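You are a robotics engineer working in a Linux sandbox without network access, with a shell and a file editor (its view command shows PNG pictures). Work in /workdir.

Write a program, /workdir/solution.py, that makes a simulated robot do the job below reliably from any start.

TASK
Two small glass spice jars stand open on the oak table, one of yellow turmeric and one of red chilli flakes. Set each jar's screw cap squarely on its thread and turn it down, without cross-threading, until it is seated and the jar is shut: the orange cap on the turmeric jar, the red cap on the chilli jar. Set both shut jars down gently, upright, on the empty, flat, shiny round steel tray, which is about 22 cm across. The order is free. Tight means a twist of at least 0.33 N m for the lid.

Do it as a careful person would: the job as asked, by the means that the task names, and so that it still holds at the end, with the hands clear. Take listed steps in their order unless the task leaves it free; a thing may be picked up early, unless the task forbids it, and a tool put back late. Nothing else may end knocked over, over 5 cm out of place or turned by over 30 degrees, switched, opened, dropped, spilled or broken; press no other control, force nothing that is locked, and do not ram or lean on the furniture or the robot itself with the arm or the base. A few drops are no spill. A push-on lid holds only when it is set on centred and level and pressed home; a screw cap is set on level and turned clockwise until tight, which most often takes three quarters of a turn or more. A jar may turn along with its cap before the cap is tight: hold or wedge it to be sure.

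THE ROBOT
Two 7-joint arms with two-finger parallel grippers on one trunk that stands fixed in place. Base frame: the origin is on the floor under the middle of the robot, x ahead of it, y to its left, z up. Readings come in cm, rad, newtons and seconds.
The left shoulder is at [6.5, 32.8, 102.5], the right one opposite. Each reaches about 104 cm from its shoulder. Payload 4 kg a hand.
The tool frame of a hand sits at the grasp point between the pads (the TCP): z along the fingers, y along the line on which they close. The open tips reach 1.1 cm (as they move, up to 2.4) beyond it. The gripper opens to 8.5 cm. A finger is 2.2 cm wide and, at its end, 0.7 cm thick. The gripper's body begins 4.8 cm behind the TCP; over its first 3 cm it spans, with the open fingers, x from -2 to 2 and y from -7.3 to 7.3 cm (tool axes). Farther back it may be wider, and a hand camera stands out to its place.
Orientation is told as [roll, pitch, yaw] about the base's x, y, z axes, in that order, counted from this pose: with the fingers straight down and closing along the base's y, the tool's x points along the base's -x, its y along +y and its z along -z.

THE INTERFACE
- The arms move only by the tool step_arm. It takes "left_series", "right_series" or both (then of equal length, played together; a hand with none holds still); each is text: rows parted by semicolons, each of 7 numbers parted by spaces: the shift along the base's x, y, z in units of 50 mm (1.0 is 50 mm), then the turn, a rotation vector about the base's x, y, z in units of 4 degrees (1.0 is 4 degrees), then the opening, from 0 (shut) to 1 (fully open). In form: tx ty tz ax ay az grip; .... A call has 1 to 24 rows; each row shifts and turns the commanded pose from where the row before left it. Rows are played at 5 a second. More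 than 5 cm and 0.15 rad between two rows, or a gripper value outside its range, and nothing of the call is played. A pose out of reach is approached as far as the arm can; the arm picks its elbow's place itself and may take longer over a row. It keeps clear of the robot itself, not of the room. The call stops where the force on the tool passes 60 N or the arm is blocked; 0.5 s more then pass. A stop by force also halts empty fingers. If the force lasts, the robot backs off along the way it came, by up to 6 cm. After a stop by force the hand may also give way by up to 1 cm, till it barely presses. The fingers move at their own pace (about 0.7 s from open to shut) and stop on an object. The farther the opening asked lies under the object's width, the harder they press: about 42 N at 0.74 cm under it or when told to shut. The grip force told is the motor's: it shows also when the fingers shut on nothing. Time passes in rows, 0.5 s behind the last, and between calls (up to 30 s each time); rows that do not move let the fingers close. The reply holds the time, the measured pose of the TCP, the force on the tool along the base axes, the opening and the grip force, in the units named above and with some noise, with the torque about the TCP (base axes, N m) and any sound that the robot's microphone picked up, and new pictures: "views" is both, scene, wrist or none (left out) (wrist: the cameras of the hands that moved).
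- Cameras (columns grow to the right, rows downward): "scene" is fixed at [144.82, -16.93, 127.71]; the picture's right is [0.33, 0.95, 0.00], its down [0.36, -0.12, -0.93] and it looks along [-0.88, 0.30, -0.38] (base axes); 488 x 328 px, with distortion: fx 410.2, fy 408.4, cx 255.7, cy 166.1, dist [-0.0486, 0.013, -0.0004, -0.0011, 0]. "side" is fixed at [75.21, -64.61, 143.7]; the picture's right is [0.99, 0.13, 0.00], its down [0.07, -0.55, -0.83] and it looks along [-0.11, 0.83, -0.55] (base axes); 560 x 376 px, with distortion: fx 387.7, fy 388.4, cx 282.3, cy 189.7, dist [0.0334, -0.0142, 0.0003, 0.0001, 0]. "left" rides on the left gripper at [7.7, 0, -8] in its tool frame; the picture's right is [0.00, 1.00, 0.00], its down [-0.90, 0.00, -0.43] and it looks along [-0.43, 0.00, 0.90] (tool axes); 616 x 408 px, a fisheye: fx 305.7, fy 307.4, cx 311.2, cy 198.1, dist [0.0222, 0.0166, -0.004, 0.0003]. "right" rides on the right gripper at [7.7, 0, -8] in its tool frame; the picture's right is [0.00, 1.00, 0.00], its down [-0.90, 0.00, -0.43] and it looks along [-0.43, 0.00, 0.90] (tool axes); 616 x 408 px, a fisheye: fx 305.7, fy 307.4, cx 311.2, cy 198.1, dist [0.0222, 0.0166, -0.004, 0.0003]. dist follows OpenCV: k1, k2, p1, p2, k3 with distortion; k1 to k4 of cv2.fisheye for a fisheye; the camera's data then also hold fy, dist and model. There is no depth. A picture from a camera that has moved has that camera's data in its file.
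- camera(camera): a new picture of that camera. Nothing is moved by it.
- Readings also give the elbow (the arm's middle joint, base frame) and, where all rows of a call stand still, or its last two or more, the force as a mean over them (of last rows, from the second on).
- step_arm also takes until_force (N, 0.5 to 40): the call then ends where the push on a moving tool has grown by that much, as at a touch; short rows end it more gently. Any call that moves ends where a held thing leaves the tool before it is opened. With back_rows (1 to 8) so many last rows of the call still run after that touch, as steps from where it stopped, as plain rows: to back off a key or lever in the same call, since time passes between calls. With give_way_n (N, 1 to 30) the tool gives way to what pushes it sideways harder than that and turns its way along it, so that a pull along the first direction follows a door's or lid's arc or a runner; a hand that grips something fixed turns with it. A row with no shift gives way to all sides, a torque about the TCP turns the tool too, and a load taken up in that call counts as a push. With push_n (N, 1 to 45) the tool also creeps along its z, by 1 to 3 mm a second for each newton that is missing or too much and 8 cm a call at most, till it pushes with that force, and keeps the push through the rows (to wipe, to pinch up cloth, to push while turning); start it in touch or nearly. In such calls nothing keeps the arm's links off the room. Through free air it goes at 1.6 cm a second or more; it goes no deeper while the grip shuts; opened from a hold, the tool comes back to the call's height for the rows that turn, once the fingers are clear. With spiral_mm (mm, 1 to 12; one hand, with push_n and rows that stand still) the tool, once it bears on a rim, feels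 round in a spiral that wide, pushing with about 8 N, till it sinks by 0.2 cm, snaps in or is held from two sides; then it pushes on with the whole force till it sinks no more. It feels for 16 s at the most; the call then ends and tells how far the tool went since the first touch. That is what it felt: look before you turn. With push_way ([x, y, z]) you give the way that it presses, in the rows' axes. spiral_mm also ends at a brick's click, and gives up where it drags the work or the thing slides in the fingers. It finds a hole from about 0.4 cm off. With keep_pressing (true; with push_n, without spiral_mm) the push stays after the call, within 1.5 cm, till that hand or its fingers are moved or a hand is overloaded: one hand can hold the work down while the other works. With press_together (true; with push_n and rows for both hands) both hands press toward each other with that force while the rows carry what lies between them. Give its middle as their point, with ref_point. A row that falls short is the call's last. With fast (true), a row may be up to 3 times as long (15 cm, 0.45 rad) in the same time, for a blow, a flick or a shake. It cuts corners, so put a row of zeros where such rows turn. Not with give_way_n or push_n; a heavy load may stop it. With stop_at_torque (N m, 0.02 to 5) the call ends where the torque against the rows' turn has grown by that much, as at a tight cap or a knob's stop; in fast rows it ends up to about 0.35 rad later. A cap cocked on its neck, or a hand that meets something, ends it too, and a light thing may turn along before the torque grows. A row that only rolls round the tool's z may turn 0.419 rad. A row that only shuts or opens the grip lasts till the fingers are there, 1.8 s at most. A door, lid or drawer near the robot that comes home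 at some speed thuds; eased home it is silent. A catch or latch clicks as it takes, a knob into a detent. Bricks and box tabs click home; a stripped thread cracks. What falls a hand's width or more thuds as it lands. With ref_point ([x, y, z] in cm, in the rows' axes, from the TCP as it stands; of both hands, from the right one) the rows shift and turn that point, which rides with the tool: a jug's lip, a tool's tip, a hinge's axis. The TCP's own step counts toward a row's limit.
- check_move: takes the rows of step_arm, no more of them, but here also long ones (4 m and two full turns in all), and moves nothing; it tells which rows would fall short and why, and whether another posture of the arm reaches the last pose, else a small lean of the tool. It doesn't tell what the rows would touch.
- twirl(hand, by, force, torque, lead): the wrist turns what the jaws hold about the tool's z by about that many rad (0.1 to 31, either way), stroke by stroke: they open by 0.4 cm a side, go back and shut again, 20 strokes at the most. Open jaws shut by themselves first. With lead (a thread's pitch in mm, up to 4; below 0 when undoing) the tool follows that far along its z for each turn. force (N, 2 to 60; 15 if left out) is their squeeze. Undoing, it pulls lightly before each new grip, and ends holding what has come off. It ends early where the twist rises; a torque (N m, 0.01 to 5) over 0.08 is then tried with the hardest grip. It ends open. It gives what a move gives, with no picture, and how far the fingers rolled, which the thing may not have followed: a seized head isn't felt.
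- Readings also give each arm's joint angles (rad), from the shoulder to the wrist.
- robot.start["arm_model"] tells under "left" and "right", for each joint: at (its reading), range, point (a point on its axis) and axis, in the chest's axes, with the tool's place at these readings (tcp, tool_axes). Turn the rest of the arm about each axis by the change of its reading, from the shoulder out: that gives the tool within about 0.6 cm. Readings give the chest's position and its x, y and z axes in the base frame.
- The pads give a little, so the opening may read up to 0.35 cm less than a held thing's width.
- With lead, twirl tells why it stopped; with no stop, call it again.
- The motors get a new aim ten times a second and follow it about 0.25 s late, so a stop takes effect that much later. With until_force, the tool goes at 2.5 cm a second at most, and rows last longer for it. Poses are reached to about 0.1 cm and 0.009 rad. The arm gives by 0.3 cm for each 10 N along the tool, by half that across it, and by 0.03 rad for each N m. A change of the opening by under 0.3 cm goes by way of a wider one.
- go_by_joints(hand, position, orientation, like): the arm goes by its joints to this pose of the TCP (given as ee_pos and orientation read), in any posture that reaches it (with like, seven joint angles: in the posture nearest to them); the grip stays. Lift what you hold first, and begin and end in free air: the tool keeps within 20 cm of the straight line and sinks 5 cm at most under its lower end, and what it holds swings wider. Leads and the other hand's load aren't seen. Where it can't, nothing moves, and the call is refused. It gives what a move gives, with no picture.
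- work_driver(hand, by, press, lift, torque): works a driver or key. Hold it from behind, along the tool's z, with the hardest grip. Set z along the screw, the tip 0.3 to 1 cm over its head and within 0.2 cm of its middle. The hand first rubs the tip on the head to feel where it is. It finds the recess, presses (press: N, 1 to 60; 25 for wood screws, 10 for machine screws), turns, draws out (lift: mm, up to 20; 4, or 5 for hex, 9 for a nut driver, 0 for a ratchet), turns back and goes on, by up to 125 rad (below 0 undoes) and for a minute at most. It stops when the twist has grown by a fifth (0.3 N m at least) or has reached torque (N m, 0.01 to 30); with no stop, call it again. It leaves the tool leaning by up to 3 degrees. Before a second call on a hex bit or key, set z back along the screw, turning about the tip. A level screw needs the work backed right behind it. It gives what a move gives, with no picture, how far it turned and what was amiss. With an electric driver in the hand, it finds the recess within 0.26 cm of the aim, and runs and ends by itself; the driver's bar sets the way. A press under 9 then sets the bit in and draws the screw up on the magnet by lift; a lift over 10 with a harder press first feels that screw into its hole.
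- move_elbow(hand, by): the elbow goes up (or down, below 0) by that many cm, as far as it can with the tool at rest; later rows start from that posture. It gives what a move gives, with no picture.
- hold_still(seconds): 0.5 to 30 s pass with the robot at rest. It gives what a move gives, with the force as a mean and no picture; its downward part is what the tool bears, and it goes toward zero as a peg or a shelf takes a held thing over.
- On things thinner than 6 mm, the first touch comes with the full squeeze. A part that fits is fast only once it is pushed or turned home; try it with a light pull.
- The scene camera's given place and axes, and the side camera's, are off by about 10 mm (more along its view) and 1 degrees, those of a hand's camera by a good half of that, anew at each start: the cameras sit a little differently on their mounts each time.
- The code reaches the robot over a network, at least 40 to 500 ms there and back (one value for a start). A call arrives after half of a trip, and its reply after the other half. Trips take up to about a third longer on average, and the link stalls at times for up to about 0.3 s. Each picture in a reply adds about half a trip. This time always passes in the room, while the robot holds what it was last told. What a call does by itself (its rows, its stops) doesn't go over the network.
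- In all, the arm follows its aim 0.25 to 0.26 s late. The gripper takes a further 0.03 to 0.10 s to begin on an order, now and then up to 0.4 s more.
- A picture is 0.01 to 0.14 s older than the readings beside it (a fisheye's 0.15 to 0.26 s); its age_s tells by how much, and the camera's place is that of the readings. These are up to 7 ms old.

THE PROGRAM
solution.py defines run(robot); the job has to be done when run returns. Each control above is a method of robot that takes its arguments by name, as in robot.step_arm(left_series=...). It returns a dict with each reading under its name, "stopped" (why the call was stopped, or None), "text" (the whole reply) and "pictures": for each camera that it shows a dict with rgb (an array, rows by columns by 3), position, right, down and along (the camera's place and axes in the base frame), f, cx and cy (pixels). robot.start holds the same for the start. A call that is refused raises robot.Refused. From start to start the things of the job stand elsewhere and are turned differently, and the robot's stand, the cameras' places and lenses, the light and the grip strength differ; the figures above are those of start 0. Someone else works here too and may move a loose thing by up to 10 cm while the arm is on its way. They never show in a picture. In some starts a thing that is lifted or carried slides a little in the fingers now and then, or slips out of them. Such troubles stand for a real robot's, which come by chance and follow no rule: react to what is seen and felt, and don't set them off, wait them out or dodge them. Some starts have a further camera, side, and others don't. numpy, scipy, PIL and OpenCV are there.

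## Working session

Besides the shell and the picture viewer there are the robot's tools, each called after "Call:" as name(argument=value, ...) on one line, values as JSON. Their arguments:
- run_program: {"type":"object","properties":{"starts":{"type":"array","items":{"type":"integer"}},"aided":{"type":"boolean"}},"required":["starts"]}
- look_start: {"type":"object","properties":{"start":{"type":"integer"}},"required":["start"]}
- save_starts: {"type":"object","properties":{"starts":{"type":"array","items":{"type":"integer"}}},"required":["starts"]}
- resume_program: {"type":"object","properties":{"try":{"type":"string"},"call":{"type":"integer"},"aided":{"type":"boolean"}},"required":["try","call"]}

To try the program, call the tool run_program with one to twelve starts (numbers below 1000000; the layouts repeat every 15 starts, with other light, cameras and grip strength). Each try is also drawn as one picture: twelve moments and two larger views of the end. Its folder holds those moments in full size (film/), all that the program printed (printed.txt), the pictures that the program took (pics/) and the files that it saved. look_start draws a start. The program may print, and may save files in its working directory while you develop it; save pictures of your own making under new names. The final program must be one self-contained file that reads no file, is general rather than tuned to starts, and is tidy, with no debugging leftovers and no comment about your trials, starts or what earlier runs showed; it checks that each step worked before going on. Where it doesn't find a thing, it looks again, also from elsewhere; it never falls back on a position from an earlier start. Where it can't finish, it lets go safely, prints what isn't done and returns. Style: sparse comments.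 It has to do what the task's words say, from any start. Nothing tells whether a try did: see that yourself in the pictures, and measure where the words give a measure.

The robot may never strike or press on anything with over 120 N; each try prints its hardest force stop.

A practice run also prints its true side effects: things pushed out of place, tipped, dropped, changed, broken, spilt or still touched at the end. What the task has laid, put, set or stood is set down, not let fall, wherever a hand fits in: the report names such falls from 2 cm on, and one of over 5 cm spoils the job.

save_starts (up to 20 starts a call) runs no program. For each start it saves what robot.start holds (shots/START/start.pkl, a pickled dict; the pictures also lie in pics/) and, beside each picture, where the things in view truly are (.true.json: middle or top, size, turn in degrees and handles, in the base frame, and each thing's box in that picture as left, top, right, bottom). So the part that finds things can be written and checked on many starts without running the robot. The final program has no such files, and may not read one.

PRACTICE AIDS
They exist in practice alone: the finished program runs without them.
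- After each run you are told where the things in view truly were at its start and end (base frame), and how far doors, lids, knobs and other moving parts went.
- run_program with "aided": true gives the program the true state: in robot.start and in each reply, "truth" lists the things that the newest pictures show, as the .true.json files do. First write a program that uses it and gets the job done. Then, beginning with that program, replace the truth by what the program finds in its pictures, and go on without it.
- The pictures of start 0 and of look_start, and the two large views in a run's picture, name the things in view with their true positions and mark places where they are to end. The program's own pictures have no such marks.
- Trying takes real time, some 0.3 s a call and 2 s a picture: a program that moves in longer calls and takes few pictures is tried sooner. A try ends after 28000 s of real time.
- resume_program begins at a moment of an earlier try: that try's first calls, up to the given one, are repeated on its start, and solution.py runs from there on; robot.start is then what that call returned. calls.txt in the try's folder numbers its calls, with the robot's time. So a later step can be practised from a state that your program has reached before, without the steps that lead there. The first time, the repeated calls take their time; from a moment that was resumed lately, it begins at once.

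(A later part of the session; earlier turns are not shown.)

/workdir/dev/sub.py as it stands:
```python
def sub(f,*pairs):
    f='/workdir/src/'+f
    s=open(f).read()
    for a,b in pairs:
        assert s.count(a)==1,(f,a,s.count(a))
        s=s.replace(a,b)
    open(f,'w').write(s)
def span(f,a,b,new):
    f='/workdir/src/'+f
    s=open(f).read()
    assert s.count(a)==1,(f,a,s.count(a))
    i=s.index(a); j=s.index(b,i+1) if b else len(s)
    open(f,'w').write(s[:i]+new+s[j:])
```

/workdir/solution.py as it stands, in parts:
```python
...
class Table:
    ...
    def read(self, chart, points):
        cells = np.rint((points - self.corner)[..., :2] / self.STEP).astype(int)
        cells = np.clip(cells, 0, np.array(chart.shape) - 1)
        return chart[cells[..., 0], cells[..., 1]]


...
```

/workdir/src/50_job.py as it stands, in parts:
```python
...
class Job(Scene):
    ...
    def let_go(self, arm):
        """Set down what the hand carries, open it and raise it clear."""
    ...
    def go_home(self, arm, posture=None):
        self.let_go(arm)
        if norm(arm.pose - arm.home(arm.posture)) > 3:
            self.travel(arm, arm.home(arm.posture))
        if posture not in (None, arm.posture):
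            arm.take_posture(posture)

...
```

```bash
cd /workdir && sed -n 1,330p src/50_job.py
```

```text
# ---------------------------------------------------------------- the job

# Poses for looking round, from the left shoulder; the right arm takes their mirror images.
ROUNDS = [[(49, 0, 15.5, 0, 42), (52, -16.5, 12.5, -20, 42), (54, -11.5, 5.5, -65, 20), (57, -5.5, 5.5, 50, 15)],
          [(66, -3, 12, 10, 45), (62, -24, 12, -35, 40), (45, -20, 16, 20, 30), (52, 8, 12, 25, 35)]]


class Job(Scene):

    # ---- looking

    def look_round(self, arm, poses):
        if arm.posture != "down":
            arm.take_posture("down")
        views = []
        for x, y, z, heading, tilt in poses:
            arm.go(pose(arm.shoulder + [x, y * arm.side, z], heading * arm.side, tilt))
            views.append(arm.look())
        arm.go(arm.home("down"))
        return views

    def survey(self):
        """Find everything anew; the first time, also the table's height and how the cameras sit."""
        tag("survey")  # DEV
        views, z = [], self.table.z if self.table else None
        before = {thing: thing.foot for thing in self.things()}
        for poses in ROUNDS:
            for arm in self.arms:
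                views += self.look_round(arm, poses)
            if z is None:
                fit = calibrate(views)
                if fit is None:
                    continue
                mounts, z = fit
                for arm in self.arms:
                    own = [view for view in views if view.hand == arm.hand]
                    arm.mount, arm.gain = mounts[arm.hand], balance(own, z)
                    for view in own:
                        view.gain = arm.gain
                log("calibrated", z, mounts)  # DEV
            centre = np.append(np.mean([arm.shoulder[:2] for arm in self.arms], 0) + [74, 0], z)
            for thing in self.loose():
                thing.foot = None
            for thing in self.loose():
                thing.foot = search(views, thing, centre, (36, 66), self.things(but=thing), before.get(thing))
                log("found", thing.name, thing.foot)  # DEV
            self.table = Table(views, centre, (36, 66), self.things())
            if self.things() == self.loose():
                break
        if self.table is None or self.tray.foot is None:
            raise Setback("the tray was not found")
        self.holder, self.capper = sorted(self.arms, key=lambda arm: apart(arm.shoulder, self.tray.foot))

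    def check_others(self, views, but):
        """Notice if someone has moved a thing; a thing that keeps raising the alarm is only hard to see."""
        for thing in self.things(but):
            held = any(thing is arm.load for arm in self.arms)
            if not held and thing.alarms < 3 and any(is_gone(view, thing, self.things(thing)) for view in views):
                thing.alarms += 1
                raise Setback(f"the {thing.name} has been moved")

    def relocate(self, thing, views, reach=0.0):
        """Correct the thing's place from fresh views, looking as far as `reach` if it has gone; gives the change."""
        others = self.things(but=thing)
        self.check_others(views, but=thing)
        foot, fit = trace(views, [view.past(others) for view in views], thing.mark, thing.foot)
        log("relocate", thing.name, foot, "change", foot - thing.foot, "fit %.2f" % fit)  # DEV
        if fit < thing.least_fit or apart(foot, thing.foot) > 2.0:
            foot = search(views, thing, thing.foot, (reach, reach), others) if reach else None
        if foot is None:
            raise Setback(f"the {thing.name} is not where it was")
        change, thing.foot = norm(foot - thing.foot), foot
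        return change

    def see_cap(self, cap):
        """The foot of the cap between the capper's fingers, as both hands' cameras show it."""
        views = [self.capper.look(), self.holder.look()]
        masks = [view.clear for view in views]
        ways = np.array([toward(self.capper.pose[3]), UP])
        guess = max((self.capper.place + (rise - CAP_GRIP) * UP for rise in np.arange(-1.5, 2.6, 0.5)),
                    key=lambda foot: contrast(views, masks, cap.mark, foot, 0.5))
        foot = guess + climb(lambda x, gap: contrast(views, masks, cap.mark, guess + x @ ways, gap), 2, (0.4, 0.15)) @ ways
        fit = contrast(views, masks, cap.mark, foot, 0.4)
        log("see_cap", foot, "height %.2f" % (foot[2] - self.table.z), "in hand", (foot - self.capper.place) @ ways.T, "fit %.2f" % fit)  # DEV
        if fit < 0.35:
            raise Setback(f"the {cap.name} is not between the fingers")
        return foot

    def watch_tray(self, arm):
        """Bring a free hand to where its camera has the tray in view."""
        heading = bearing(self.tray.foot - arm.shoulder) + 15 * arm.side
        place = arm.shoulder + 57 * toward(heading + 8 * arm.side)
        self.travel(arm, pose([*place[:2], self.table.z + 31], heading - 25 * arm.side, 42))

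    # ---- moving and gripping

    def travel(self, arm, goal):
        path = self.route(arm, arm.pose, goal, arm.load)
        if path is None:
            snap(self, arm, goal)  # DEV
            raise Setback(f"the {arm.hand} hand has no clear way")
        if not isinstance(arm.load, Jar):
            arm.go(*path, speed=13.0 if arm.load else 16.0)
        elif arm.play(dense(arm.pose, path), until_force=1.2):
            raise Slip(f"the {arm.load.name} touched something on its way")

    def close_on(self, arm, thing):
        arm.grip(0.0)
        if abs(arm.width - 2 * thing.radius) > 0.45:
            raise Setback(f"the {arm.hand} hand has not got the {thing.name}")

    def lift(self, arm, thing):
        arm.load, arm.lifted_at = thing, arm.pose
        arm.go(moved(arm.pose, (JAR_LIFT if thing in self.jars else CAP_LIFT) * UP), speed=5.0)

    def set_down(self, arm):
        """Lower the load until it stands; gives by how much it has slid down in the fingers."""
        load = arm.load
        level = self.table.z + (JAR_GRIP if load in self.jars else CAP_GRIP)
        if not arm.touch_down(arm.place[2] - level + 2.2):
            raise Setback(f"the {load.name} did not touch down")
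        load.foot, arm.load = gripped_foot(arm.pose, self.table.z), None
        log("touched at %.2f" % (arm.place[2] - level))  # DEV
        return arm.place[2] - level

    def seek_flat_ground(self, arm):
        """Bring a jar that hangs over the tray's rim or some other thing to the nearest flat ground."""
        jar = arm.load
        shifts = plane((0, 0), (18, 18), 1.0, self.table.z + JAR_GRIP - arm.place[2]).reshape(-1, 3)
        ends = moved(np.tile(arm.pose, (len(shifts), 1)), shifts[norm(shifts, axis=1).argsort()])
        ends = ends[self.can_stand(jar, gripped_foot(ends, self.table.z)) & arm.reaches(ends)][:500]
        room = self.room(ends, hand_points(FULL_OPENING), self.things(but=jar), self.hand_of(self.other(arm)))
        for end in ends[room > 0.5][:40]:
            if apart(end, arm.pose) < 0.5:
                return
            start = moved(arm.pose, 1.8 * UP)
            path = self.route(arm, start, moved(end, min(start[2] - end[2], 4.6) * UP), jar, LOW)
            if path:
                return arm.go(start, *path, speed=6.0)

    def let_go(self, arm):
        """Set down what the hand carries, open it and raise it clear."""
        if arm.load and arm.width > 2:
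            if arm.load in self.jars:
                self.seek_flat_ground(arm)
            else:
                self.travel(arm, moved(arm.lifted_at, CAP_HOVER * UP))
            self.set_down(arm)
        arm.load = None
        side, low = arm.posture == "side", arm.place[2] < self.table.z + 13
        if low or arm.width < 5:
            arm.grip(FULL_OPENING if side else CAP_OPENING)
        if low:
            arm.go(over_jar(arm.pose) if side else over_cap(arm.pose), speed=8.0)

    def go_home(self, arm, posture=None):
        self.let_go(arm)
        if norm(arm.pose - arm.home(arm.posture)) > 3:
            self.travel(arm, arm.home(arm.posture))
        if posture not in (None, arm.posture):
            arm.take_posture(posture)

    def take_jar(self, arm, jar, heading):
        tag("take_jar", jar.name)  # DEV
        if arm.posture != "side":
            self.go_home(arm, "side")
        arm.grip(FULL_OPENING)
        self.travel(arm, over_jar(jar_grip(jar.foot, heading)))
        self.relocate(jar, [arm.look()])
        grip = jar_grip(jar.foot, heading)
        arm.go(grip + 0.6 * (over_jar(grip) - grip), speed=8.0)
        self.relocate(jar, [arm.look()])
        arm.go(jar_grip(jar.foot, heading), speed=7.0)
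        self.close_on(arm, jar)

    def take_cap(self, cap, tilts):
        tag("take_cap", cap.name)  # DEV
        arm = self.capper
        for _ in range(4):
            pick = self.best_cap_grip(cap, tilts)
            if pick is None:
                break
            arm.opening = CAP_OPENING
            self.travel(arm, over_cap(pick[0]))
            if self.relocate(cap, [arm.look()], reach=13) < 0.8:
                arm.go(cap_grip(cap.foot, *pick[0][3:]), speed=6.0)
                self.close_on(arm, cap)
                return
        raise Setback(f"the {cap.name} cannot be gripped")

    def bring_cap_near(self, cap):
        """Shift a cap that only a leaning hand can grip to where an upright hand can take it."""
        arm = self.capper
        self.take_cap(cap, (15, 30))
        tag("bring_cap_near", cap.name)  # DEV
        spots = self.free_spots(cap, 2.5)
        spots = spots[arm.reaches(np.array([over_cap(cap_grip(spot, 0, 0)) for spot in spots]), 1.5)]
        ends = np.array([cap_grip(spot, *arm.pose[3:]) for spot in spots])
        room = self.room(ends, hand_points(CAP_OPENING), self.things(but=cap))
        crowding = sum(np.maximum(12 - apart(spots, jar.foot), 0) for jar in self.jars if jar.foot is not None)
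        best = (apart(spots, cap.foot) + 2 * crowding + 20 * np.maximum(2 - room, 0)).argmin()
        self.lift(arm, cap)
        self.travel(arm, moved(ends[best], CAP_LIFT * UP))
        self.set_down(arm)
        self.go_home(arm)

    def bring_jar(self, jar, arm, start, end, hold):
        """Get the jar to the place for capping, and into the holder's grip there."""
        self.take_jar(arm, jar, start[3])
        if norm(start - end) > 1:
            tag("carry", jar.name)  # DEV
            self.check_others([self.other(arm).look()], but=jar)
            self.lift(arm, jar)
            self.travel(arm, moved(end, JAR_LIFT * UP))
            self.check_others([self.other(arm).look(), arm.look()], but=jar)
            if self.set_down(arm) > 0.6:
                raise Slip(f"the {jar.name} has slid in the fingers")
        if arm is self.capper:
            self.go_home(arm, "down")
            self.take_jar(self.holder, jar, hold[3])
        elif norm(start - end) > 1:
            arm.grip(2 * JAR_R + 1.0)
            self.close_on(arm, jar)

    # ---- capping

    def in_holder(self, foot):
        """The nearest foot that lies midway between the holder's fingers."""
        ahead, below = toward(self.holder.pose[3]), self.holder.place * [1, 1, 0] + self.table.z * UP
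        return below + ahead * ((foot - below) @ ahead)

    def find_mouth(self, jar):
        tag("find_mouth", jar.name)  # DEV
        heading = self.holder.pose[3]
        self.capper.opening = CAP_OPENING
        self.travel(self.capper, mouth_sight(jar.foot, heading))
        view = self.capper.look()
        foot, fit = trace([view], [view.clear], jar.mouth, jar.foot, (0.7, 0.35, 0.15))
        log("mouth", foot, "change", foot - jar.foot, "fit %.2f" % fit)  # DEV
        if fit < 0.3:
            raise Setback(f"the mouth of the {jar.name} is not where it should be")
        jar.foot = self.in_holder(foot)

    def approach_low(self, cap, goal):
        """Carry the cap just over the table toward the goal, as far as there is room."""
        arm = self.capper
        line = between(arm.pose, pose([*goal[:2], arm.place[2]], *arm.pose[3:]), 1.0, 1.0)
        sweep = np.stack([moved(line, rise * UP) for rise in (0, 4, 8, 12)])
        room = self.room(sweep, hand_points(4), self.things(but=cap), self.hand_of(self.holder)).min(0)
        free = np.cumprod((room > 2.2) & self.can_stand(cap, line[:, :3]) & arm.reaches(line)).sum()
        if free > 2:
            arm.go(line[free - 1], speed=10.0)

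    def put_cap_on(self, jar):
        arm, cap, heading = self.capper, jar.cap, self.holder.pose[3]
        self.find_mouth(jar)
        self.take_cap(cap, [0])
        tag("put_cap_on", cap.name)  # DEV
        hover = moved(cap_on_jar(jar.foot, heading), CAP_HOVER * UP)
        self.lift(arm, cap)
        self.approach_low(cap, hover)
        self.travel(arm, hover)
        hang = self.see_cap(cap) - arm.place
        slide = hang[2] + CAP_GRIP
        if abs(slide) > 0.95:
            raise Slip(f"the {cap.name} has slid in the fingers")
        seat = jar.foot + CAP_SET * UP - hang
        for miss in (0.0, 0.5, -0.5):
            arm.go(pose(seat + miss * toward(heading) + 1.8 * UP, heading, 0), speed=4.0)
            arm.touch_down(2.6, 4.0)
            log("cap height %.2f" % (arm.place[2] - seat[2]))  # DEV
            if arm.place[2] > seat[2] + 0.35:
                arm.nudge(rows=5, push_n=8, spiral_mm=6)
                log("cap height after spiral %.2f" % (arm.place[2] - seat[2]))  # DEV
            foot = self.see_cap(cap)
            if foot[2] < self.table.z + CAP_SET + 0.5:
                break
            arm.go(moved(arm.pose, UP), speed=4.0)
        else:
            arm.go(hover, speed=5.0)
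            raise Setback(f"the {cap.name} does not go on")
        arm.load, jar.foot = None, foot * [1, 1, 0] + self.table.z * UP
        jar.set_capped(True)
        if abs(foot[2] - arm.place[2] + CAP_GRIP) > 0.35:
            self.grip_cap_on(jar)

    def grip_cap_on(self, jar):
        arm, heading = self.capper, self.holder.pose[3]
        grip = cap_on_jar(self.in_holder(jar.foot), heading)
        arm.grip(CAP_OPENING)
        if norm(arm.pose - grip) > 4:
            self.travel(arm, moved(grip, 4 * UP))
        arm.go(grip, speed=4.0)
        self.close_on(arm, jar.cap)

    def turn_cap(self, jar, way, most):
        """Turn in short strokes, which keep the hand off the holder's camera; clockwise for way 1. Gives the twist."""
        arm, middle, twist = self.capper, self.holder.pose[3], 0.0
        while way * jar.turned < most and twist < (AIM_NM - 0.03 if jar.turned > LEAST_TURN else BINDING_NM):
            left = 35 + way * (arm.pose[3] - middle)
            if left < 2.5:
                self.swing_open(middle + 35 * way)
                self.close_on(arm, jar.cap)
                continue
            swing = way * min(left, 11.8, max(2.5, (AIM_NM - twist) / 0.028))
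            ease = np.clip([0.015, 0.015, 0.03] * (arm.force - 3 * UP), -0.12, 0.12)
            if arm.nudge(ease, -swing, rows=2):
                raise Setback(f"the hand was stopped while it turned the {jar.cap.name}")
            self.holder.note(arm.reply)
            jar.turned += swing
            if way > 0:
                twist = max(twist, (arm.torque[2] - self.holder.torque[2]) / 2)
            log("turned %.0f twist %.2f" % (jar.turned, twist))  # DEV
        return twist

    def swing_open(self, heading):
        self.capper.grip(2 * CAP_R + 1.0)
        self.capper.nudge(swing=heading - self.capper.pose[3], rows=5)

    def shut(self, jar):
        """Screw the cap on; one that binds early or stays high is taken off again."""
        arm, cap = self.capper, jar.cap
        if jar.capped:
            self.grip_cap_on(jar)
        else:
            self.put_cap_on(jar)
        tag("tighten", jar.name)  # DEV
        twist = self.turn_cap(jar, 1, MOST_TURN)
```

```bash
cd /workdir && sed -n '331,$p' src/50_job.py
```

```text
        print(jar.name, "turned %.0f twist %.2f" % (jar.turned, twist))  # DEV
        self.swing_open(self.holder.pose[3])
        if twist > TIGHT_NM and jar.turned > LEAST_TURN and self.see_cap(cap)[2] < self.table.z + CAP_SET + 0.2:
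            jar.tight = True
            return
        self.close_on(arm, cap)
        jar.turned = min(jar.turned, 300)
        self.turn_cap(jar, -1, 40)
        self.swing_open(self.holder.pose[3])
        self.close_on(arm, cap)
        if not arm.nudge(CAP_HOVER * UP, rows=10, until_force=6):
            arm.load = cap
            jar.set_capped(False)
        raise Setback(f"the {cap.name} did not take the thread")

    # ---- serving

    def serve(self, arm, jar):
        """Stand the gripped jar on the tray, while the other hand keeps the tray in view."""
        tag("serve", jar.name)  # DEV
        free = self.other(arm)
        if free.posture != "down":
            self.go_home(free, "down")
        self.let_go(free)
        self.watch_tray(free)
        self.relocate(self.tray, [free.look()], reach=14)
        self.lift(arm, jar)
        for _ in range(3):
            ends = moved(self.tray_grips(arm, jar)[0][:10], JAR_LIFT * UP)
            end = next((end for worst in (LOW, OVER) for end in ends if self.route(arm, arm.pose, end, jar, worst)), None)
            if end is None:
                break
            self.travel(arm, end)
            jar.foot = gripped_foot(end, self.table.z)
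            if self.relocate(self.tray, [free.look(), arm.look()], reach=14) < 1.0:
                self.set_down(arm)
                self.let_go(arm)
                self.relocate(jar, [arm.look(), free.look()])
                self.go_home(free)
                return
        raise Setback("there is no way to the tray")

    def next_jar(self):
        """Take the jar that is easiest now through all its steps."""
        waiting = [jar for jar in self.jars if jar.foot is not None and not self.is_served(jar)
                   and (jar.capped or jar.cap.foot is not None)]
        for jar in waiting:
            if not jar.capped and not self.capper.reaches(over_cap(cap_grip(jar.cap.foot, 0, 0)), 0.6):
                self.bring_cap_near(jar.cap)
        plans = [((jar.tight and self.plan_serving(jar)) or self.plan_work(jar), jar) for jar in waiting]
        log("plans", [(jar.name, plan and (round(plan[0]), plan[1].hand, *plan[2:])) for plan, jar in plans])  # DEV
        plans = [(plan, jar) for plan, jar in plans if plan]
        if not plans:
            raise Setback("no jar can be worked on")
        (_, arm, start, end, hold), jar = min(
            plans, key=lambda pair: pair[0][0] + apart(pair[1].foot, self.holder.shoulder))
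        self.go_home(self.other(arm))
        if end is None:
            self.take_jar(arm, jar, start[3])
            return self.serve(arm, jar)
        self.bring_jar(jar, arm, start, end, hold)
        self.bad_spots.append(jar.foot)
        if not jar.tight:
            self.shut(jar)
        self.bad_spots.pop()
        self.serve(self.holder, jar)

    def clear_hands(self, home):
        arms = sorted(self.arms, key=lambda arm: arm is self.holder)
        for arm in arms:
            self.let_go(arm)
        for arm in arms if home else ():
            self.go_home(arm)

    def left_to_do(self):
        return [jar for jar in self.jars if not self.is_served(jar)]

    def work(self):
        """Work and look in turn, until a look shows both jars on the tray or nothing helps any more."""
        informed, last, repeats = False, None, 0
        for _ in range(16):
            try:
                if self.table:
                    self.clear_hands(home=not informed)
                if not informed:
                    self.survey()
                    if not self.left_to_do():
                        return
                informed = False
                while self.left_to_do():
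                    self.next_jar()
            except (Setback, self.refused) as why:
                print("Trying again:", why)
                log("SETBACK", why)  # DEV
                informed = isinstance(why, Slip)
                repeats, last = repeats + 1 if str(why) == last and not informed else 0, str(why)
                if repeats == 3:
                    break
        self.clear_hands(home=True)


def run(robot):
    job = Job(robot)
    with dumping():  # DEV
        job.work()  # DEV
    job.work()  # FINAL
    for jar in job.left_to_do():
        print(f"Not done: the {jar.name} is not", "on the tray" if jar.tight else "shut and on the tray")
```

```bash
cd /workdir && cat > /tmp/e1.py <<'EOF'
exec(open('dev/sub.py').read())
sub('50_job.py', ("""                if repeats == 3:
                    break
        self.clear_hands(home=True)
""", """                if repeats == 3:
                    break
        for arm in self.capper_first() if self.table else ():
            with contextlib.suppress(Setback, self.refused):
                self.go_home(arm)
"""),
("""    def clear_hands(self, home):
        arms = sorted(self.arms, key=lambda arm: arm is self.holder)
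        for arm in arms:
            self.let_go(arm)
        for arm in arms if home else ():
            self.go_home(arm)
""", """    def capper_first(self):
        return sorted(self.arms, key=lambda arm: arm is self.holder)

    def clear_hands(self, home):
        for arm in self.capper_first():
            self.let_go(arm)
        for arm in self.capper_first() if home else ():
            self.go_home(arm)
"""))
EOF
python3 /tmp/e1.py && python3 dev/build.py && python3 -c "import ast;ast.parse(open('solution.py').read())" && cat dev/lv.py dev/build.py
```

```text
1348 lines
# compact log viewer: lv.py RUN [from-line to-line] ; arm lines only with -a
import sys,re
arms='-a' in sys.argv; args=[a for a in sys.argv[1:] if a[0]!='-']
L=open(f'/workdir/runs/{args[0]}/log.txt').read().split('\n')
lo,hi=(int(args[1]),int(args[2])) if len(args)>2 else (0,len(L))
last=set()
for i,l in enumerate(L):
    if l.startswith('   shot'):
        m=re.match(r"   shot (\d+) (\w+) (.*)",l); t={str(x).replace("'",'').replace('masala box lid','tray').replace(' jar','') for x in eval(m[3])}
        new=t-last; last|=t
        if not new or not lo<=i<hi: continue
        l=f'  shot {m[1]} {m[2][0]} '+' '.join(sorted(new))
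    if not lo<=i<hi: continue
    if re.match(r'   (left|right) t ',l):
        if not arms: continue
        l=re.sub(r' q \[.*?\]','',l) if '-q' not in sys.argv else l
    elif l.startswith(('turned','   search')) and not arms: continue
    print(i,re.sub(r' +',' ',l.replace('array',''))[:230])
import glob,sys,re
src=''.join(open(f).read() for f in sorted(glob.glob('/workdir/src/*.py')))
final=len(sys.argv)>1 and sys.argv[1]=='final'
src=''.join(l for l in src.splitlines(True) if not l.rstrip().endswith('# DEV' if final else '# FINAL')).replace('  # FINAL','')
open('/workdir/solution.py','w').write(src)
compile(src,'solution.py','exec')
print(len(src.splitlines()),'lines')
```

Call:
run_program(starts=[32,33,34,2,25,28], aided=true)

```text
start 32: the program ran to its end; ended at 483 s after 246 calls; force stops 0; side effects: none; picture: runs/017_start32/film.png
truly, at the start (base frame, cm): turmeric jar middle [78.9, 47.2, 90.0], turned 127.0 degrees; chilli jar middle [87.5, 1.2, 90.0], turned 13.0 degrees; masala box lid middle [66.5, -11.0, 85.6], turned 90.0 degrees; lid middle [68.0, 11.0, 85.9], turned -90.0 degrees
truly, at the end (base frame, cm): turmeric jar middle [61.3, -11.1, 90.2], turned 76.0 degrees; chilli jar middle [69.5, -15.9, 90.2], turned 1.0 degrees; masala box lid middle [66.5, -11.0, 85.6], turned 90.0 degrees; lid middle [69.5, -15.9, 94.7], turned 66.0 degrees; lid middle [61.3, -11.1, 94.7], turned 36.0 degrees
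Trying again: the chilli jar touched something on its way
chilli jar turned 263 twist 0.47
Trying again: the turmeric jar touched something on its way
turmeric jar turned 267 twist 0.49

start 33: the program ran to its end; ended at 407 s after 244 calls; force stops 0; side effects: none; picture: runs/017_start33/film.png
truly, at the start (base frame, cm): turmeric jar middle [79.6, 25.7, 90.0], turned 112.0 degrees; chilli jar middle [81.3, 2.9, 90.0], turned 70.0 degrees; masala box lid middle [62.2, -15.4, 85.6], turned 171.0 degrees; lid middle [63.0, 20.0, 85.9], turned -90.0 degrees; lid middle [63.0, 6.0, 85.9], turned -90.0 degrees
truly, at the end (base frame, cm): turmeric jar middle [59.7, -10.7, 90.2], turned 98.0 degrees; chilli jar middle [65.1, -20.1, 90.2], turned 57.0 degrees; masala box lid middle [62.2, -15.4, 85.6], turned 171.0 degrees; lid middle [65.1, -20.1, 94.7], turned 62.0 degrees; lid middle [59.7, -10.7, 94.7], turned 45.0 degrees; wooden tikki presser middle [88.0, -33.5, 90.8], turned -90.0 degrees
chilli jar turned 265 twist 0.56
Trying again: the turmeric jar has slid in the fingers
turmeric jar turned 263 twist 0.46
Trying again: the turmeric jar touched something on its way
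Trying again: the turmeric jar touched something on its way

start 34: the program ran to its end; ended at 362 s after 206 calls; force stops 0; side effects: none; picture: runs/017_start34/film.png
truly, at the start (base frame, cm): turmeric jar middle [59.6, 34.0, 90.0], turned 11.0 degrees; chilli jar middle [76.8, 12.9, 90.0], turned -168.0 degrees; masala box lid middle [65.1, -19.0, 85.6], turned -164.0 degrees; lid middle [63.0, 20.0, 85.9], turned -90.0 degrees; lid middle [63.0, 6.0, 85.9], turned -90.0 degrees
truly, at the end (base frame, cm): turmeric jar middle [62.9, -14.4, 90.2], turned -24.0 degrees; chilli jar middle [68.2, -23.8, 90.2], turned 168.0 degrees; masala box lid middle [65.1, -19.0, 85.6], turned -164.0 degrees; lid middle [68.2, -23.8, 94.7], turned 1.0 degrees; lid middle [62.9, -14.4, 94.7], turned 40.0 degrees; wooden tikki presser middle [88.0, -33.5, 90.8], turned -90.0 degrees
chilli jar turned 262 twist 0.46
turmeric jar turned 263 twist 0.45

start 2: the program ran to its end; ended at 375 s after 217 calls; force stops 0; side effects: none; picture: runs/017_start2/film.png
truly, at the start (base frame, cm): turmeric jar middle [78.9, 47.2, 90.0], turned 127.0 degrees; chilli jar middle [87.5, 1.2, 90.0], turned 13.0 degrees; masala box lid middle [66.5, -11.0, 85.6], turned 90.0 degrees
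truly, at the end (base frame, cm): turmeric jar middle [61.7, -11.1, 90.2], turned 78.0 degrees; chilli jar middle [69.7, -15.6, 90.2], turned 5.0 degrees; masala box lid middle [66.5, -11.0, 85.6], turned 90.0 degrees; lid middle [69.7, -15.6, 94.7], turned 75.0 degrees; lid middle [61.7, -11.1, 94.7], turned 39.0 degrees
chilli jar turned 262 twist 0.47
turmeric jar turned 261 twist 0.47

start 25: the program ran to its end; ended at 362 s after 208 calls; force stops 0; side effects: none; picture: runs/017_start25/film.png
truly, at the start (base frame, cm): turmeric jar middle [93.2, 2.2, 90.0], turned -101.0 degrees; chilli jar middle [86.8, -18.0, 90.0], turned -77.0 degrees; masala box lid middle [67.1, -16.7, 85.6], turned -78.0 degrees; lid middle [68.0, 6.0, 85.9], turned -90.0 degrees
truly, at the end (base frame, cm): turmeric jar middle [70.2, -21.5, 90.2], turned -113.0 degrees; chilli jar middle [62.0, -16.7, 90.2], turned -42.0 degrees; masala box lid middle [67.1, -16.7, 85.6], turned -78.0 degrees; lid middle [70.2, -21.5, 94.7], turned 30.0 degrees; lid middle [62.0, -16.7, 94.7], turned 80.0 degrees
turmeric jar turned 265 twist 0.47
chilli jar turned 264 twist 0.51

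start 28: the program ran to its end; ended at 521 s after 239 calls; force stops 0; side effects: none; picture: runs/017_start28/film.png
truly, at the start (base frame, cm): turmeric jar middle [87.0, 27.4, 90.0], turned 138.0 degrees; chilli jar middle [87.7, 7.6, 90.0], turned -60.0 degrees; masala box lid middle [77.4, -10.4, 85.6], turned -97.0 degrees; lid middle [73.0, 6.0, 85.9], turned -90.0 degrees; lid middle [73.0, 20.0, 85.9], turned -90.0 degrees
truly, at the end (base frame, cm): turmeric jar middle [80.4, -15.5, 90.2], turned 137.0 degrees; chilli jar middle [75.0, -5.6, 90.2], turned -65.0 degrees; masala box lid middle [77.4, -10.4, 85.6], turned -97.0 degrees; lid middle [80.4, -15.5, 94.7], turned 78.0 degrees
turmeric jar turned 265 twist 0.46
chilli jar turned 263 twist 0.46
```

```bash
cd /workdir && python3 dev/lv.py 017_start33 | cut -c1-200
```

```text
2 == survey cpu 0
5  shot 0 l (chilli, [81.3, 2.9, 90.0], 70.0, 0) (lid, [63.0, 20.0, 85.9], -90.0, 0) (lid, [63.0, 6.0, 85.9], -90.0, 0) (tray, [62.2, -15.4, 85.6], 171.0, 0) (turmeric, [79.6, 25.7, 90.0], 112.0, 0)
23 calibrated 84.96837786958528 {'left': ([ 0.08, -0.64, 0.78, 0.01, -0. , 0. ]), 'right': ([-0.28, 0.45, 0.34, 0. , -0. , 0.01])}
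30 found tray [ 62.12 -15.24 84.97]
33 found turmeric jar [79.37 25.87 84.97]
36 found chilli jar [81.19 3.08 84.97]
39 found orange cap [62.86 20.15 84.97]
45 found red cap [62.88 6.15 84.97]
46 plans [('turmeric jar', (26, 'right', ([78.98, 25.56, 89.97, 39.07, 70. ]), ([57.79, 11.71, 89.97, 41.25, 70. ]), ([57.79, 11.71, 89.97, 41.25, 70. ]))), ('chilli jar', (34, 'right', ([80.74, 2.86,
47 == take_jar chilli jar cpu 13
52 relocate chilli jar [81.01 2.83 84.97] change [-0.18 -0.26 0. ] fit 0.59
55 relocate chilli jar [81.08 2.79 84.97] change [ 0.08 -0.03 0. ] fit 0.58
58 == carry chilli jar cpu 13
59  shot 10 l (chilli, [81.3, 2.9, 90.0], 71.0, 0)
62  shot 11 l (chilli, [58.5, 13.9, 92.6], 67.0, 0)
65 touched at 0.01
68 == find_mouth chilli jar cpu 13
70  shot 13 l (chilli, [58.5, 14.1, 90.0], 67.0, 0)
71 mouth [58.44 14.27 84.97] change [0.22 0.16 0. ] fit 0.64
72 == take_cap red cap cpu 13
75 relocate red cap [62.87 6.04 84.97] change [-0. -0.11 0. ] fit 0.91
78 == put_cap_on red cap cpu 13
81  shot 15 l (lid, [58.8, 14.4, 97.5], -26.0, 1)
83 see_cap [58.65 14.33 96.53] height 11.56 in hand [ 0.08 -2.52] fit 0.73
86 cap height -0.08
87  shot 17 l (chilli, [58.6, 14.1, 90.0], 67.0, 0) (lid, [58.6, 14.1, 94.8], -26.0, 0)
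89 see_cap [58.4 14.02 93.86] height 8.89 in hand [ 0.07 -2.45] fit 0.57
90 == tighten chilli jar cpu 13
177  shot 19 l (lid, [58.6, 14.1, 94.5], 72.0, 0)
179 see_cap [58.4 14. 93.56] height 8.59 in hand [ 0.03 -2.14] fit 0.63
180 == serve chilli jar cpu 13
184  shot 21 l (lid, [58.5, 14.1, 94.5], 72.0, 0)
185 relocate tray [ 62.08 -15.55 84.97] change [-0.04 -0.31 0. ] fit 0.52
188  shot 22 l (chilli, [65.1, -20.4, 92.8], 57.0, 1) (lid, [65.1, -20.4, 97.3], 62.0, 1)
190 relocate tray [ 62.18 -15.52 84.97] change [0.1 0.03 0. ] fit 0.53
192 touched at 0.26
195  shot 24 r (chilli, [65.1, -20.1, 90.2], 57.0, 0) (lid, [65.1, -20.1, 94.7], 62.0, 0)
197 relocate chilli jar [ 65.07 -20.08 84.97] change [0.24 0.11 0. ] fit 0.69
199 plans [('turmeric jar', (20, 'right', ([78.98, 25.56, 89.97, 39.07, 70. ]), ([63.76, 5.76, 89.97, 34.31, 70. ]), ([63.76, 5.76, 89.97, 34.31, 70. ])))]
200 == take_jar turmeric jar cpu 14
204 relocate turmeric jar [79.36 25.5 84.97] change [-0.01 -0.37 0. ] fit 0.54
207 relocate turmeric jar [79.37 25.5 84.97] change [0.01 0.01 0. ] fit 0.45
210 == carry turmeric jar cpu 14
211  shot 28 l (turmeric, [79.7, 25.7, 90.0], 112.0, 0)
214  shot 29 l (turmeric, [64.4, 6.0, 92.5], 109.0, 3)
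217 touched at 0.70
218 SETBACK the turmeric jar has slid in the fingers
221 plans [('turmeric jar', (7, 'right', ([63.83, 5.61, 89.97, 34.18, 70. ]), ([63.83, 5.61, 89.97, 34.18, 70. ]), ([63.83, 5.61, 89.97, 34.18, 70. ])))]
222 == take_jar turmeric jar cpu 15
225  shot 31 r (turmeric, [64.5, 6.1, 90.0], 109.0, 0)
226 relocate turmeric jar [64.22 5.9 84.97] change [-0.03 0.01 0. ] fit 0.50
229 relocate turmeric jar [64.26 5.86 84.97] change [ 0.04 -0.05 0. ] fit 0.41
232 == find_mouth turmeric jar cpu 15
234  shot 33 l (turmeric, [64.6, 6.0, 90.0], 108.0, 0)
235 mouth [64.46 6.18 84.97] change [0.2 0.33 0. ] fit 0.67
236 == take_cap orange cap cpu 15
239 relocate orange cap [62.92 20.07 84.97] change [ 0.05 -0.09 0. ] fit 0.91
242 == put_cap_on orange cap cpu 15
245  shot 35 l (lid, [64.9, 6.3, 97.3], -43.0, 1)
247 see_cap [64.83 6.22 96.25] height 11.28 in hand [ 0.09 -2.75] fit 0.76
250 cap height 1.06
252 cap height after spiral -0.10
253  shot 37 l (lid, [64.6, 6.0, 94.8], -43.0, 0) (turmeric, [64.6, 6.0, 90.0], 109.0, 0)
255 see_cap [64.6 5.91 93.82] height 8.85 in hand [ 0.11 -2.7 ] fit 0.66
256 == tighten turmeric jar cpu 15
340  shot 39 l (lid, [64.6, 6.0, 94.5], 56.0, 0)
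342 see_cap [64.56 5.88 93.56] height 8.59 in hand [ 0.09 -2.4 ] fit 0.70
343 == serve turmeric jar cpu 15
348 relocate tray [ 62.07 -15.42 84.97] change [-0.11 0.1 0. ] fit 0.37
351 SETBACK the turmeric jar touched something on its way
353 touched at 2.72
356 plans [('turmeric jar', (9, 'right', ([64.01, 5.57, 89.97, 34.07, 70. ]), None, None))]
358 == take_jar turmeric jar cpu 16
361  shot 42 r (lid, [65.2, 6.4, 94.5], 57.0, 0) (turmeric, [65.2, 6.4, 90.0], 109.0, 0)
362 relocate turmeric jar [65.16 6.27 84.97] change [0.74 0.42 0. ] fit 0.71
365 relocate turmeric jar [65.1 6.29 84.97] change [-0.06 0.02 0. ] fit 0.61
368 == serve turmeric jar cpu 16
370  shot 44 l (lid, [65.2, 6.3, 94.5], 56.0, 0) (turmeric, [65.2, 6.3, 90.0], 109.0, 0)
371 relocate tray [ 62.1 -15.49 84.97] change [ 0.03 -0.06 0. ] fit 0.38
374 SETBACK the turmeric jar touched something on its way
376 touched at 2.92
379 plans [('turmeric jar', (9, 'right', ([64.73, 5.94, 89.97, 33.98, 70. ]), None, None))]
381 == take_jar turmeric jar cpu 16
384  shot 45 r (lid, [65.5, 6.5, 94.5], 57.0, 0) (turmeric, [65.5, 6.5, 90.0], 110.0, 0)
385 relocate turmeric jar [65.47 6.43 84.97] change [0.32 0.21 0. ] fit 0.71
388 relocate turmeric jar [65.47 6.43 84.97] change [0. 0.01 0. ] fit 0.63
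391 == serve turmeric jar cpu 16
393  shot 47 l (lid, [65.6, 6.4, 94.5], 56.0, 0) (turmeric, [65.6, 6.4, 90.0], 108.0, 0)
394 relocate tray [ 62.14 -15.48 84.97] change [0.04 0. 0. ] fit 0.36
397  shot 48 l (lid, [59.8, -10.7, 97.5], 45.0, 1) (turmeric, [59.7, -10.7, 93.0], 98.0, 1)
399 relocate tray [ 62.13 -15.55 84.97] change [-0.01 -0.07 0. ] fit 0.54
401 touched at 0.10
404  shot 50 r (lid, [59.7, -10.7, 94.7], 45.0, 0) (turmeric, [59.7, -10.7, 90.2], 98.0, 0)
406 relocate turmeric jar [ 59.46 -10.7 84.97] change [-0.07 0.03 0. ] fit 0.40
409 == survey cpu 16
436 found tray [ 62.15 -15.28 84.97]
439 found turmeric jar [ 59.62 -10.63 84.97]
443 found chilli jar [ 65.01 -20.07 84.97]
444 
```

View /workdir/runs/017_start33/film.png

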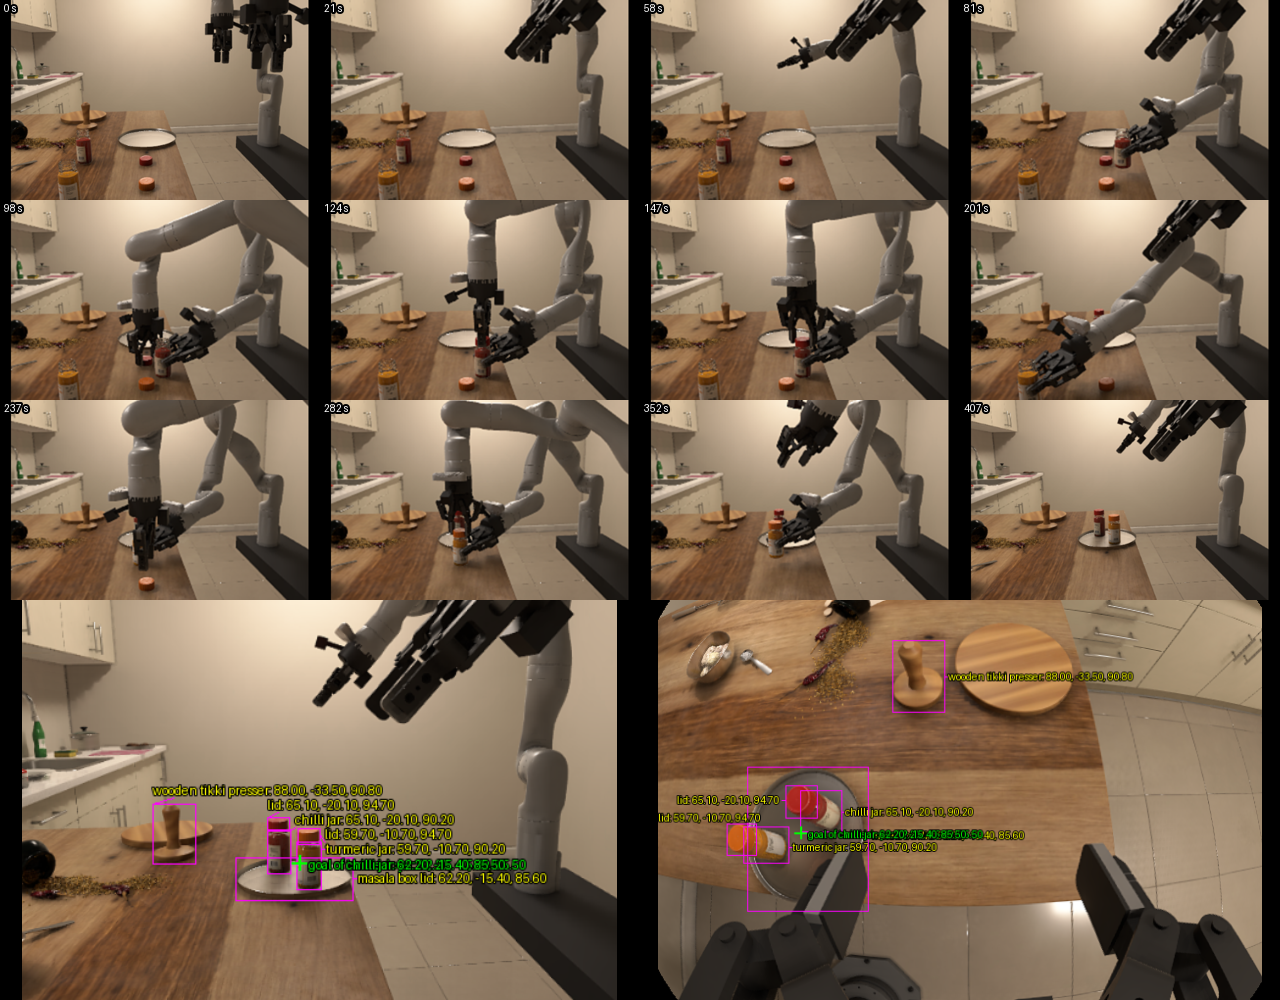

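```bash
cd /workdir && python3 dev/lv.py 017_start28 | cut -c1-170 | grep -v shot; tail -5 runs/017_start28/calls.txt | cut -c1-200
```

```text
2 == survey cpu 0
23 calibrated 85.09624115296532 {'left': ([ 0.12, -0.09, 0.45, -0.01, 0.02, 0.01]), 'right': ([ 0.31, 0.17, -0.45, -0.01, 0.01, -0.01])}
27 found tray [ 77.48 -10.26 85.1 ]
30 found turmeric jar [86.86 27.55 85.1 ]
35 found chilli jar [87.65 7.73 85.1 ]
37 found orange cap [72.99 20.17 85.1 ]
42 found red cap [72.99 6.15 85.1 ]
43 == take_cap orange cap cpu 9
46 relocate orange cap [73.06 20.12 85.1 ] change [ 0.07 -0.05 0. ] fit 0.91
49 == bring_cap_near orange cap cpu 9
53 touched at 0.26
57 == take_cap red cap cpu 10
60 relocate red cap [72.96 6.06 85.1 ] change [-0.03 -0.08 0. ] fit 0.91
63 == bring_cap_near red cap cpu 10
67 touched at 0.00
71 plans [('turmeric jar', (54, 'left', ([86.36, 27.58, 90.1 , -4.14, 70. ]), ([67.44, 29.99, 90.1 , -3.18, 70. ]), ([67.45, 29.82, 90.1 , 15.79, 70. ]))), ('chilli jar',
72 == take_jar turmeric jar cpu 12
77 relocate turmeric jar [86.53 27.52 85.1 ] change [-0.33 -0.03 0. ] fit 0.54
80 relocate turmeric jar [86.63 27.46 85.1 ] change [ 0.11 -0.06 0. ] fit 0.56
83 == carry turmeric jar cpu 12
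90 touched at 0.03
95 == take_jar turmeric jar cpu 12
101 relocate turmeric jar [68.23 29.75 85.1 ] change [ 0.22 -0.17 0. ] fit 0.48
104 relocate turmeric jar [68.33 29.74 85.1 ] change [ 0.09 -0.01 0. ] fit 0.47
107 == find_mouth turmeric jar cpu 12
110 mouth [68.59 29.97 85.1 ] change [0.26 0.23 0. ] fit 0.68
111 == take_cap orange cap cpu 12
114 relocate orange cap [70. 19.89 85.1 ] change [ 0.06 -0. 0. ] fit 0.91
117 == put_cap_on orange cap cpu 12
122 see_cap [68.64 30.01 96.56] height 11.46 in hand [ 0. -2.55] fit 0.69
125 cap height -0.09
128 see_cap [68.64 29.8 93.9 ] height 8.81 in hand [-0.04 -2.56] fit 0.62
129 == tighten turmeric jar cpu 12
218 see_cap [68.61 29.71 93.63] height 8.54 in hand [-0.07 -2.26] fit 0.67
219 == serve turmeric jar cpu 12
224 relocate tray [ 77.51 -10.58 85.1 ] change [ 0.02 -0.33 0. ] fit 0.65
229 relocate tray [ 77.62 -10.68 85.1 ] change [ 0.11 -0.1 0. ] fit 0.60
231 touched at 0.28
236 relocate turmeric jar [ 80.49 -15.52 85.1 ] change [ 0.17 -0.04 0. ] fit 0.66
238 plans [('chilli jar', (33, 'right', ([87.2 , 7.5 , 90.1 , 26.85, 70. ]), ([69.47, 25.76, 90.1 , 23.01, 70. ]), ([69.47, 25.76, 90.1 , 23.01, 70. ])))]
239 == take_jar chilli jar cpu 14
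243 relocate chilli jar [87.46 7.43 85.1 ] change [-0.18 -0.3 0. ] fit 0.56
246 relocate chilli jar [87.49 7.46 85.1 ] change [0.03 0.03 0. ] fit 0.57
249 == carry chilli jar cpu 14
256 touched at -0.04
259 == find_mouth chilli jar cpu 14
262 mouth [70.09 26.25 85.1 ] change [0.14 0.26 0. ] fit 0.59
263 == take_cap red cap cpu 14
267 relocate red cap [67.83 9.87 85.1 ] change [-0.03 -0.11 0. ] fit 0.91
270 == put_cap_on red cap cpu 14
276 see_cap [70.28 26.01 96.27] height 11.17 in hand [-0.03 -2.73] fit 0.73
279 cap height -0.07
282 see_cap [70.06 26.14 93.91] height 8.81 in hand [ 0.04 -2.75] fit 0.62
283 == tighten chilli jar cpu 15
369 see_cap [70.08 26.07 93.63] height 8.53 in hand [ 0.01 -2.39] fit 0.66
370 == serve chilli jar cpu 15
375 relocate tray [ 77.52 -10.54 85.1 ] change [-0.1 0.14 0. ] fit 0.65
380 relocate tray [ 77.49 -10.53 85.1 ] change [-0.03 0.01 0. ] fit 0.58
382 touched at 0.16
387 relocate chilli jar [75.16 -5.55 85.1 ] change [0.34 0.13 0. ] fit 0.83
390 == survey cpu 15
417 found tray [ 77.53 -10.24 85.1 ]
420 found turmeric jar [ 80.54 -15.37 85.1 ]
425 found chilli jar [75.12 -5.49 85.1 ]
426 
235 511.9 s step_arm
236 512.5 s camera
237 517.2 s step_arm
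238 517.7 s camera
239 521.0 s step_arm
```

```bash
cd /workdir && python3 dev/lv.py 017_start32 | cut -c1-170 | grep -v shot
```

```text
2 == survey cpu 0
23 calibrated 85.09076615781743 {'left': ([ 0.3 , -0.11, 0.84, 0. , 0. , -0. ]), 'right': ([-0.16, 0.49, -1.56, -0.01, -0. , -0.01])}
30 found tray [ 66.37 -10.89 85.09]
34 found turmeric jar [78.45 47.03 85.09]
38 found chilli jar [87.22 1.4 85.09]
45 found orange cap [67.8 24.98 85.09]
50 found red cap [67.84 11.03 85.09]
51 plans [('turmeric jar', (55, 'left', ([77.96, 46.94, 90.09, 10.74, 70. ]), ([63.42, 37.85, 90.09, 4.6 , 70. ]), ([63.54, 37.57, 90.09, 41.07, 70. ]))), ('chilli jar', 
52 == take_jar chilli jar cpu 12
57 relocate chilli jar [87.04 1.16 85.09] change [-0.18 -0.24 0. ] fit 0.59
60 relocate chilli jar [87.17 1.26 85.09] change [0.14 0.1 0. ] fit 0.65
63 == carry chilli jar cpu 12
67 SETBACK the chilli jar touched something on its way
69 touched at 2.76
72 plans [('turmeric jar', (55, 'left', ([77.96, 46.94, 90.09, 10.74, 70. ]), ([63.42, 37.85, 90.09, 4.6 , 70. ]), ([63.54, 37.57, 90.09, 41.07, 70. ]))), ('chilli jar', 
73 == take_jar chilli jar cpu 14
77 relocate chilli jar [84.78 4.35 85.09] change [-0.34 0.08 0. ] fit 0.59
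80 relocate chilli jar [84.87 4.43 85.09] change [0.08 0.08 0. ] fit 0.64
83 == carry chilli jar cpu 14
90 touched at 0.05
93 == find_mouth chilli jar cpu 14
96 mouth [62.27 19.33 85.09] change [ 0.49 -0.58 0. ] fit 0.42
97 == take_cap red cap cpu 14
100 relocate red cap [67.87 10.86 85.09] change [ 0.03 -0.17 0. ] fit 0.91
103 == put_cap_on red cap cpu 14
108 see_cap [61.79 19.9 96.52] height 11.43 in hand [-0.13 -2.47] fit 0.74
111 cap height -0.04
114 see_cap [61.85 19.98 93.98] height 8.89 in hand [-0.11 -2.44] fit 0.61
115 == tighten chilli jar cpu 15
204 see_cap [61.81 20. 93.68] height 8.59 in hand [-0.19 -2.12] fit 0.66
205 == serve chilli jar cpu 15
210 relocate tray [ 66.48 -11.27 85.09] change [ 0.11 -0.39 0. ] fit 0.53
215 relocate tray [ 66.65 -11.35 85.09] change [ 0.17 -0.07 0. ] fit 0.46
217 touched at 0.51
222 relocate chilli jar [ 69.35 -15.86 85.09] change [0.12 0.16 0. ] fit 0.74
224 plans [('turmeric jar', (50, 'left', ([77.96, 46.94, 90.09, 10.74, 70. ]), ([ 65.44, 12.06, 90.09, -19.43, 70. ]), ([65.52, 11.59, 90.09, 37.24, 70. ])))]
226 == take_jar turmeric jar cpu 16
231 relocate turmeric jar [78.74 46.85 85.09] change [ 0.29 -0.19 0. ] fit 0.43
234 relocate turmeric jar [78.46 46.94 85.09] change [-0.29 0.09 0. ] fit 0.49
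237 == carry turmeric jar cpu 16
241 SETBACK the turmeric jar touched something on its way
243 touched at 2.76
246 plans [('turmeric jar', (49, 'left', ([77.6 , 45.13, 90.09, 9.4 , 70. ]), ([ 65.44, 12.06, 90.09, -19.43, 70. ]), ([65.52, 11.59, 90.09, 37.24, 70. ])))]
247 == take_jar turmeric jar cpu 17
251 relocate turmeric jar [77.82 44.94 85.09] change [-0.27 -0.28 0. ] fit 0.44
254 relocate turmeric jar [77.95 44.89 85.09] change [ 0.14 -0.04 0. ] fit 0.47
257 == carry turmeric jar cpu 17
264 touched at 0.14
269 == take_jar turmeric jar cpu 17
273 relocate turmeric jar [65.72 11.7 85.09] change [-0.12 -0.24 0. ] fit 0.54
276 relocate turmeric jar [65.87 11.77 85.09] change [0.15 0.07 0. ] fit 0.55
279 == find_mouth turmeric jar cpu 17
282 mouth [65.88 11.83 85.09] change [0.01 0.06 0. ] fit 0.65
283 == take_cap orange cap cpu 17
286 relocate orange cap [67.92 24.9 85.09] change [ 0.11 -0.07 0. ] fit 0.91
289 == put_cap_on orange cap cpu 17
294 see_cap [65.82 11.79 96.59] height 11.50 in hand [-0.04 -2.51] fit 0.69
297 cap height 1.12
299 cap height after spiral 0.01
302 see_cap [66.13 11.93 94. ] height 8.91 in hand [-0.11 -2.51] fit 0.62
303 == tighten turmeric jar cpu 18
395 see_cap [66.11 11.89 93.71] height 8.62 in hand [-0.02 -1.91] fit 0.70
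396 == serve turmeric jar cpu 18
401 relocate tray [ 66.39 -11.22 85.09] change [-0.26 0.13 0. ] fit 0.41
406 relocate tray [ 66.48 -11.33 85.09] change [ 0.09 -0.11 0. ] fit 0.45
408 touched at 0.28
413 relocate turmeric jar [ 61.12 -11.09 85.09] change [0.08 0.09 0. ] fit 0.44
416 == survey cpu 18
443 found tray [ 66.43 -10.95 85.09]
451 found turmeric jar [ 61.31 -11.03 85.09]
455 found chilli jar [ 69.46 -15.93 85.09]
456 
```

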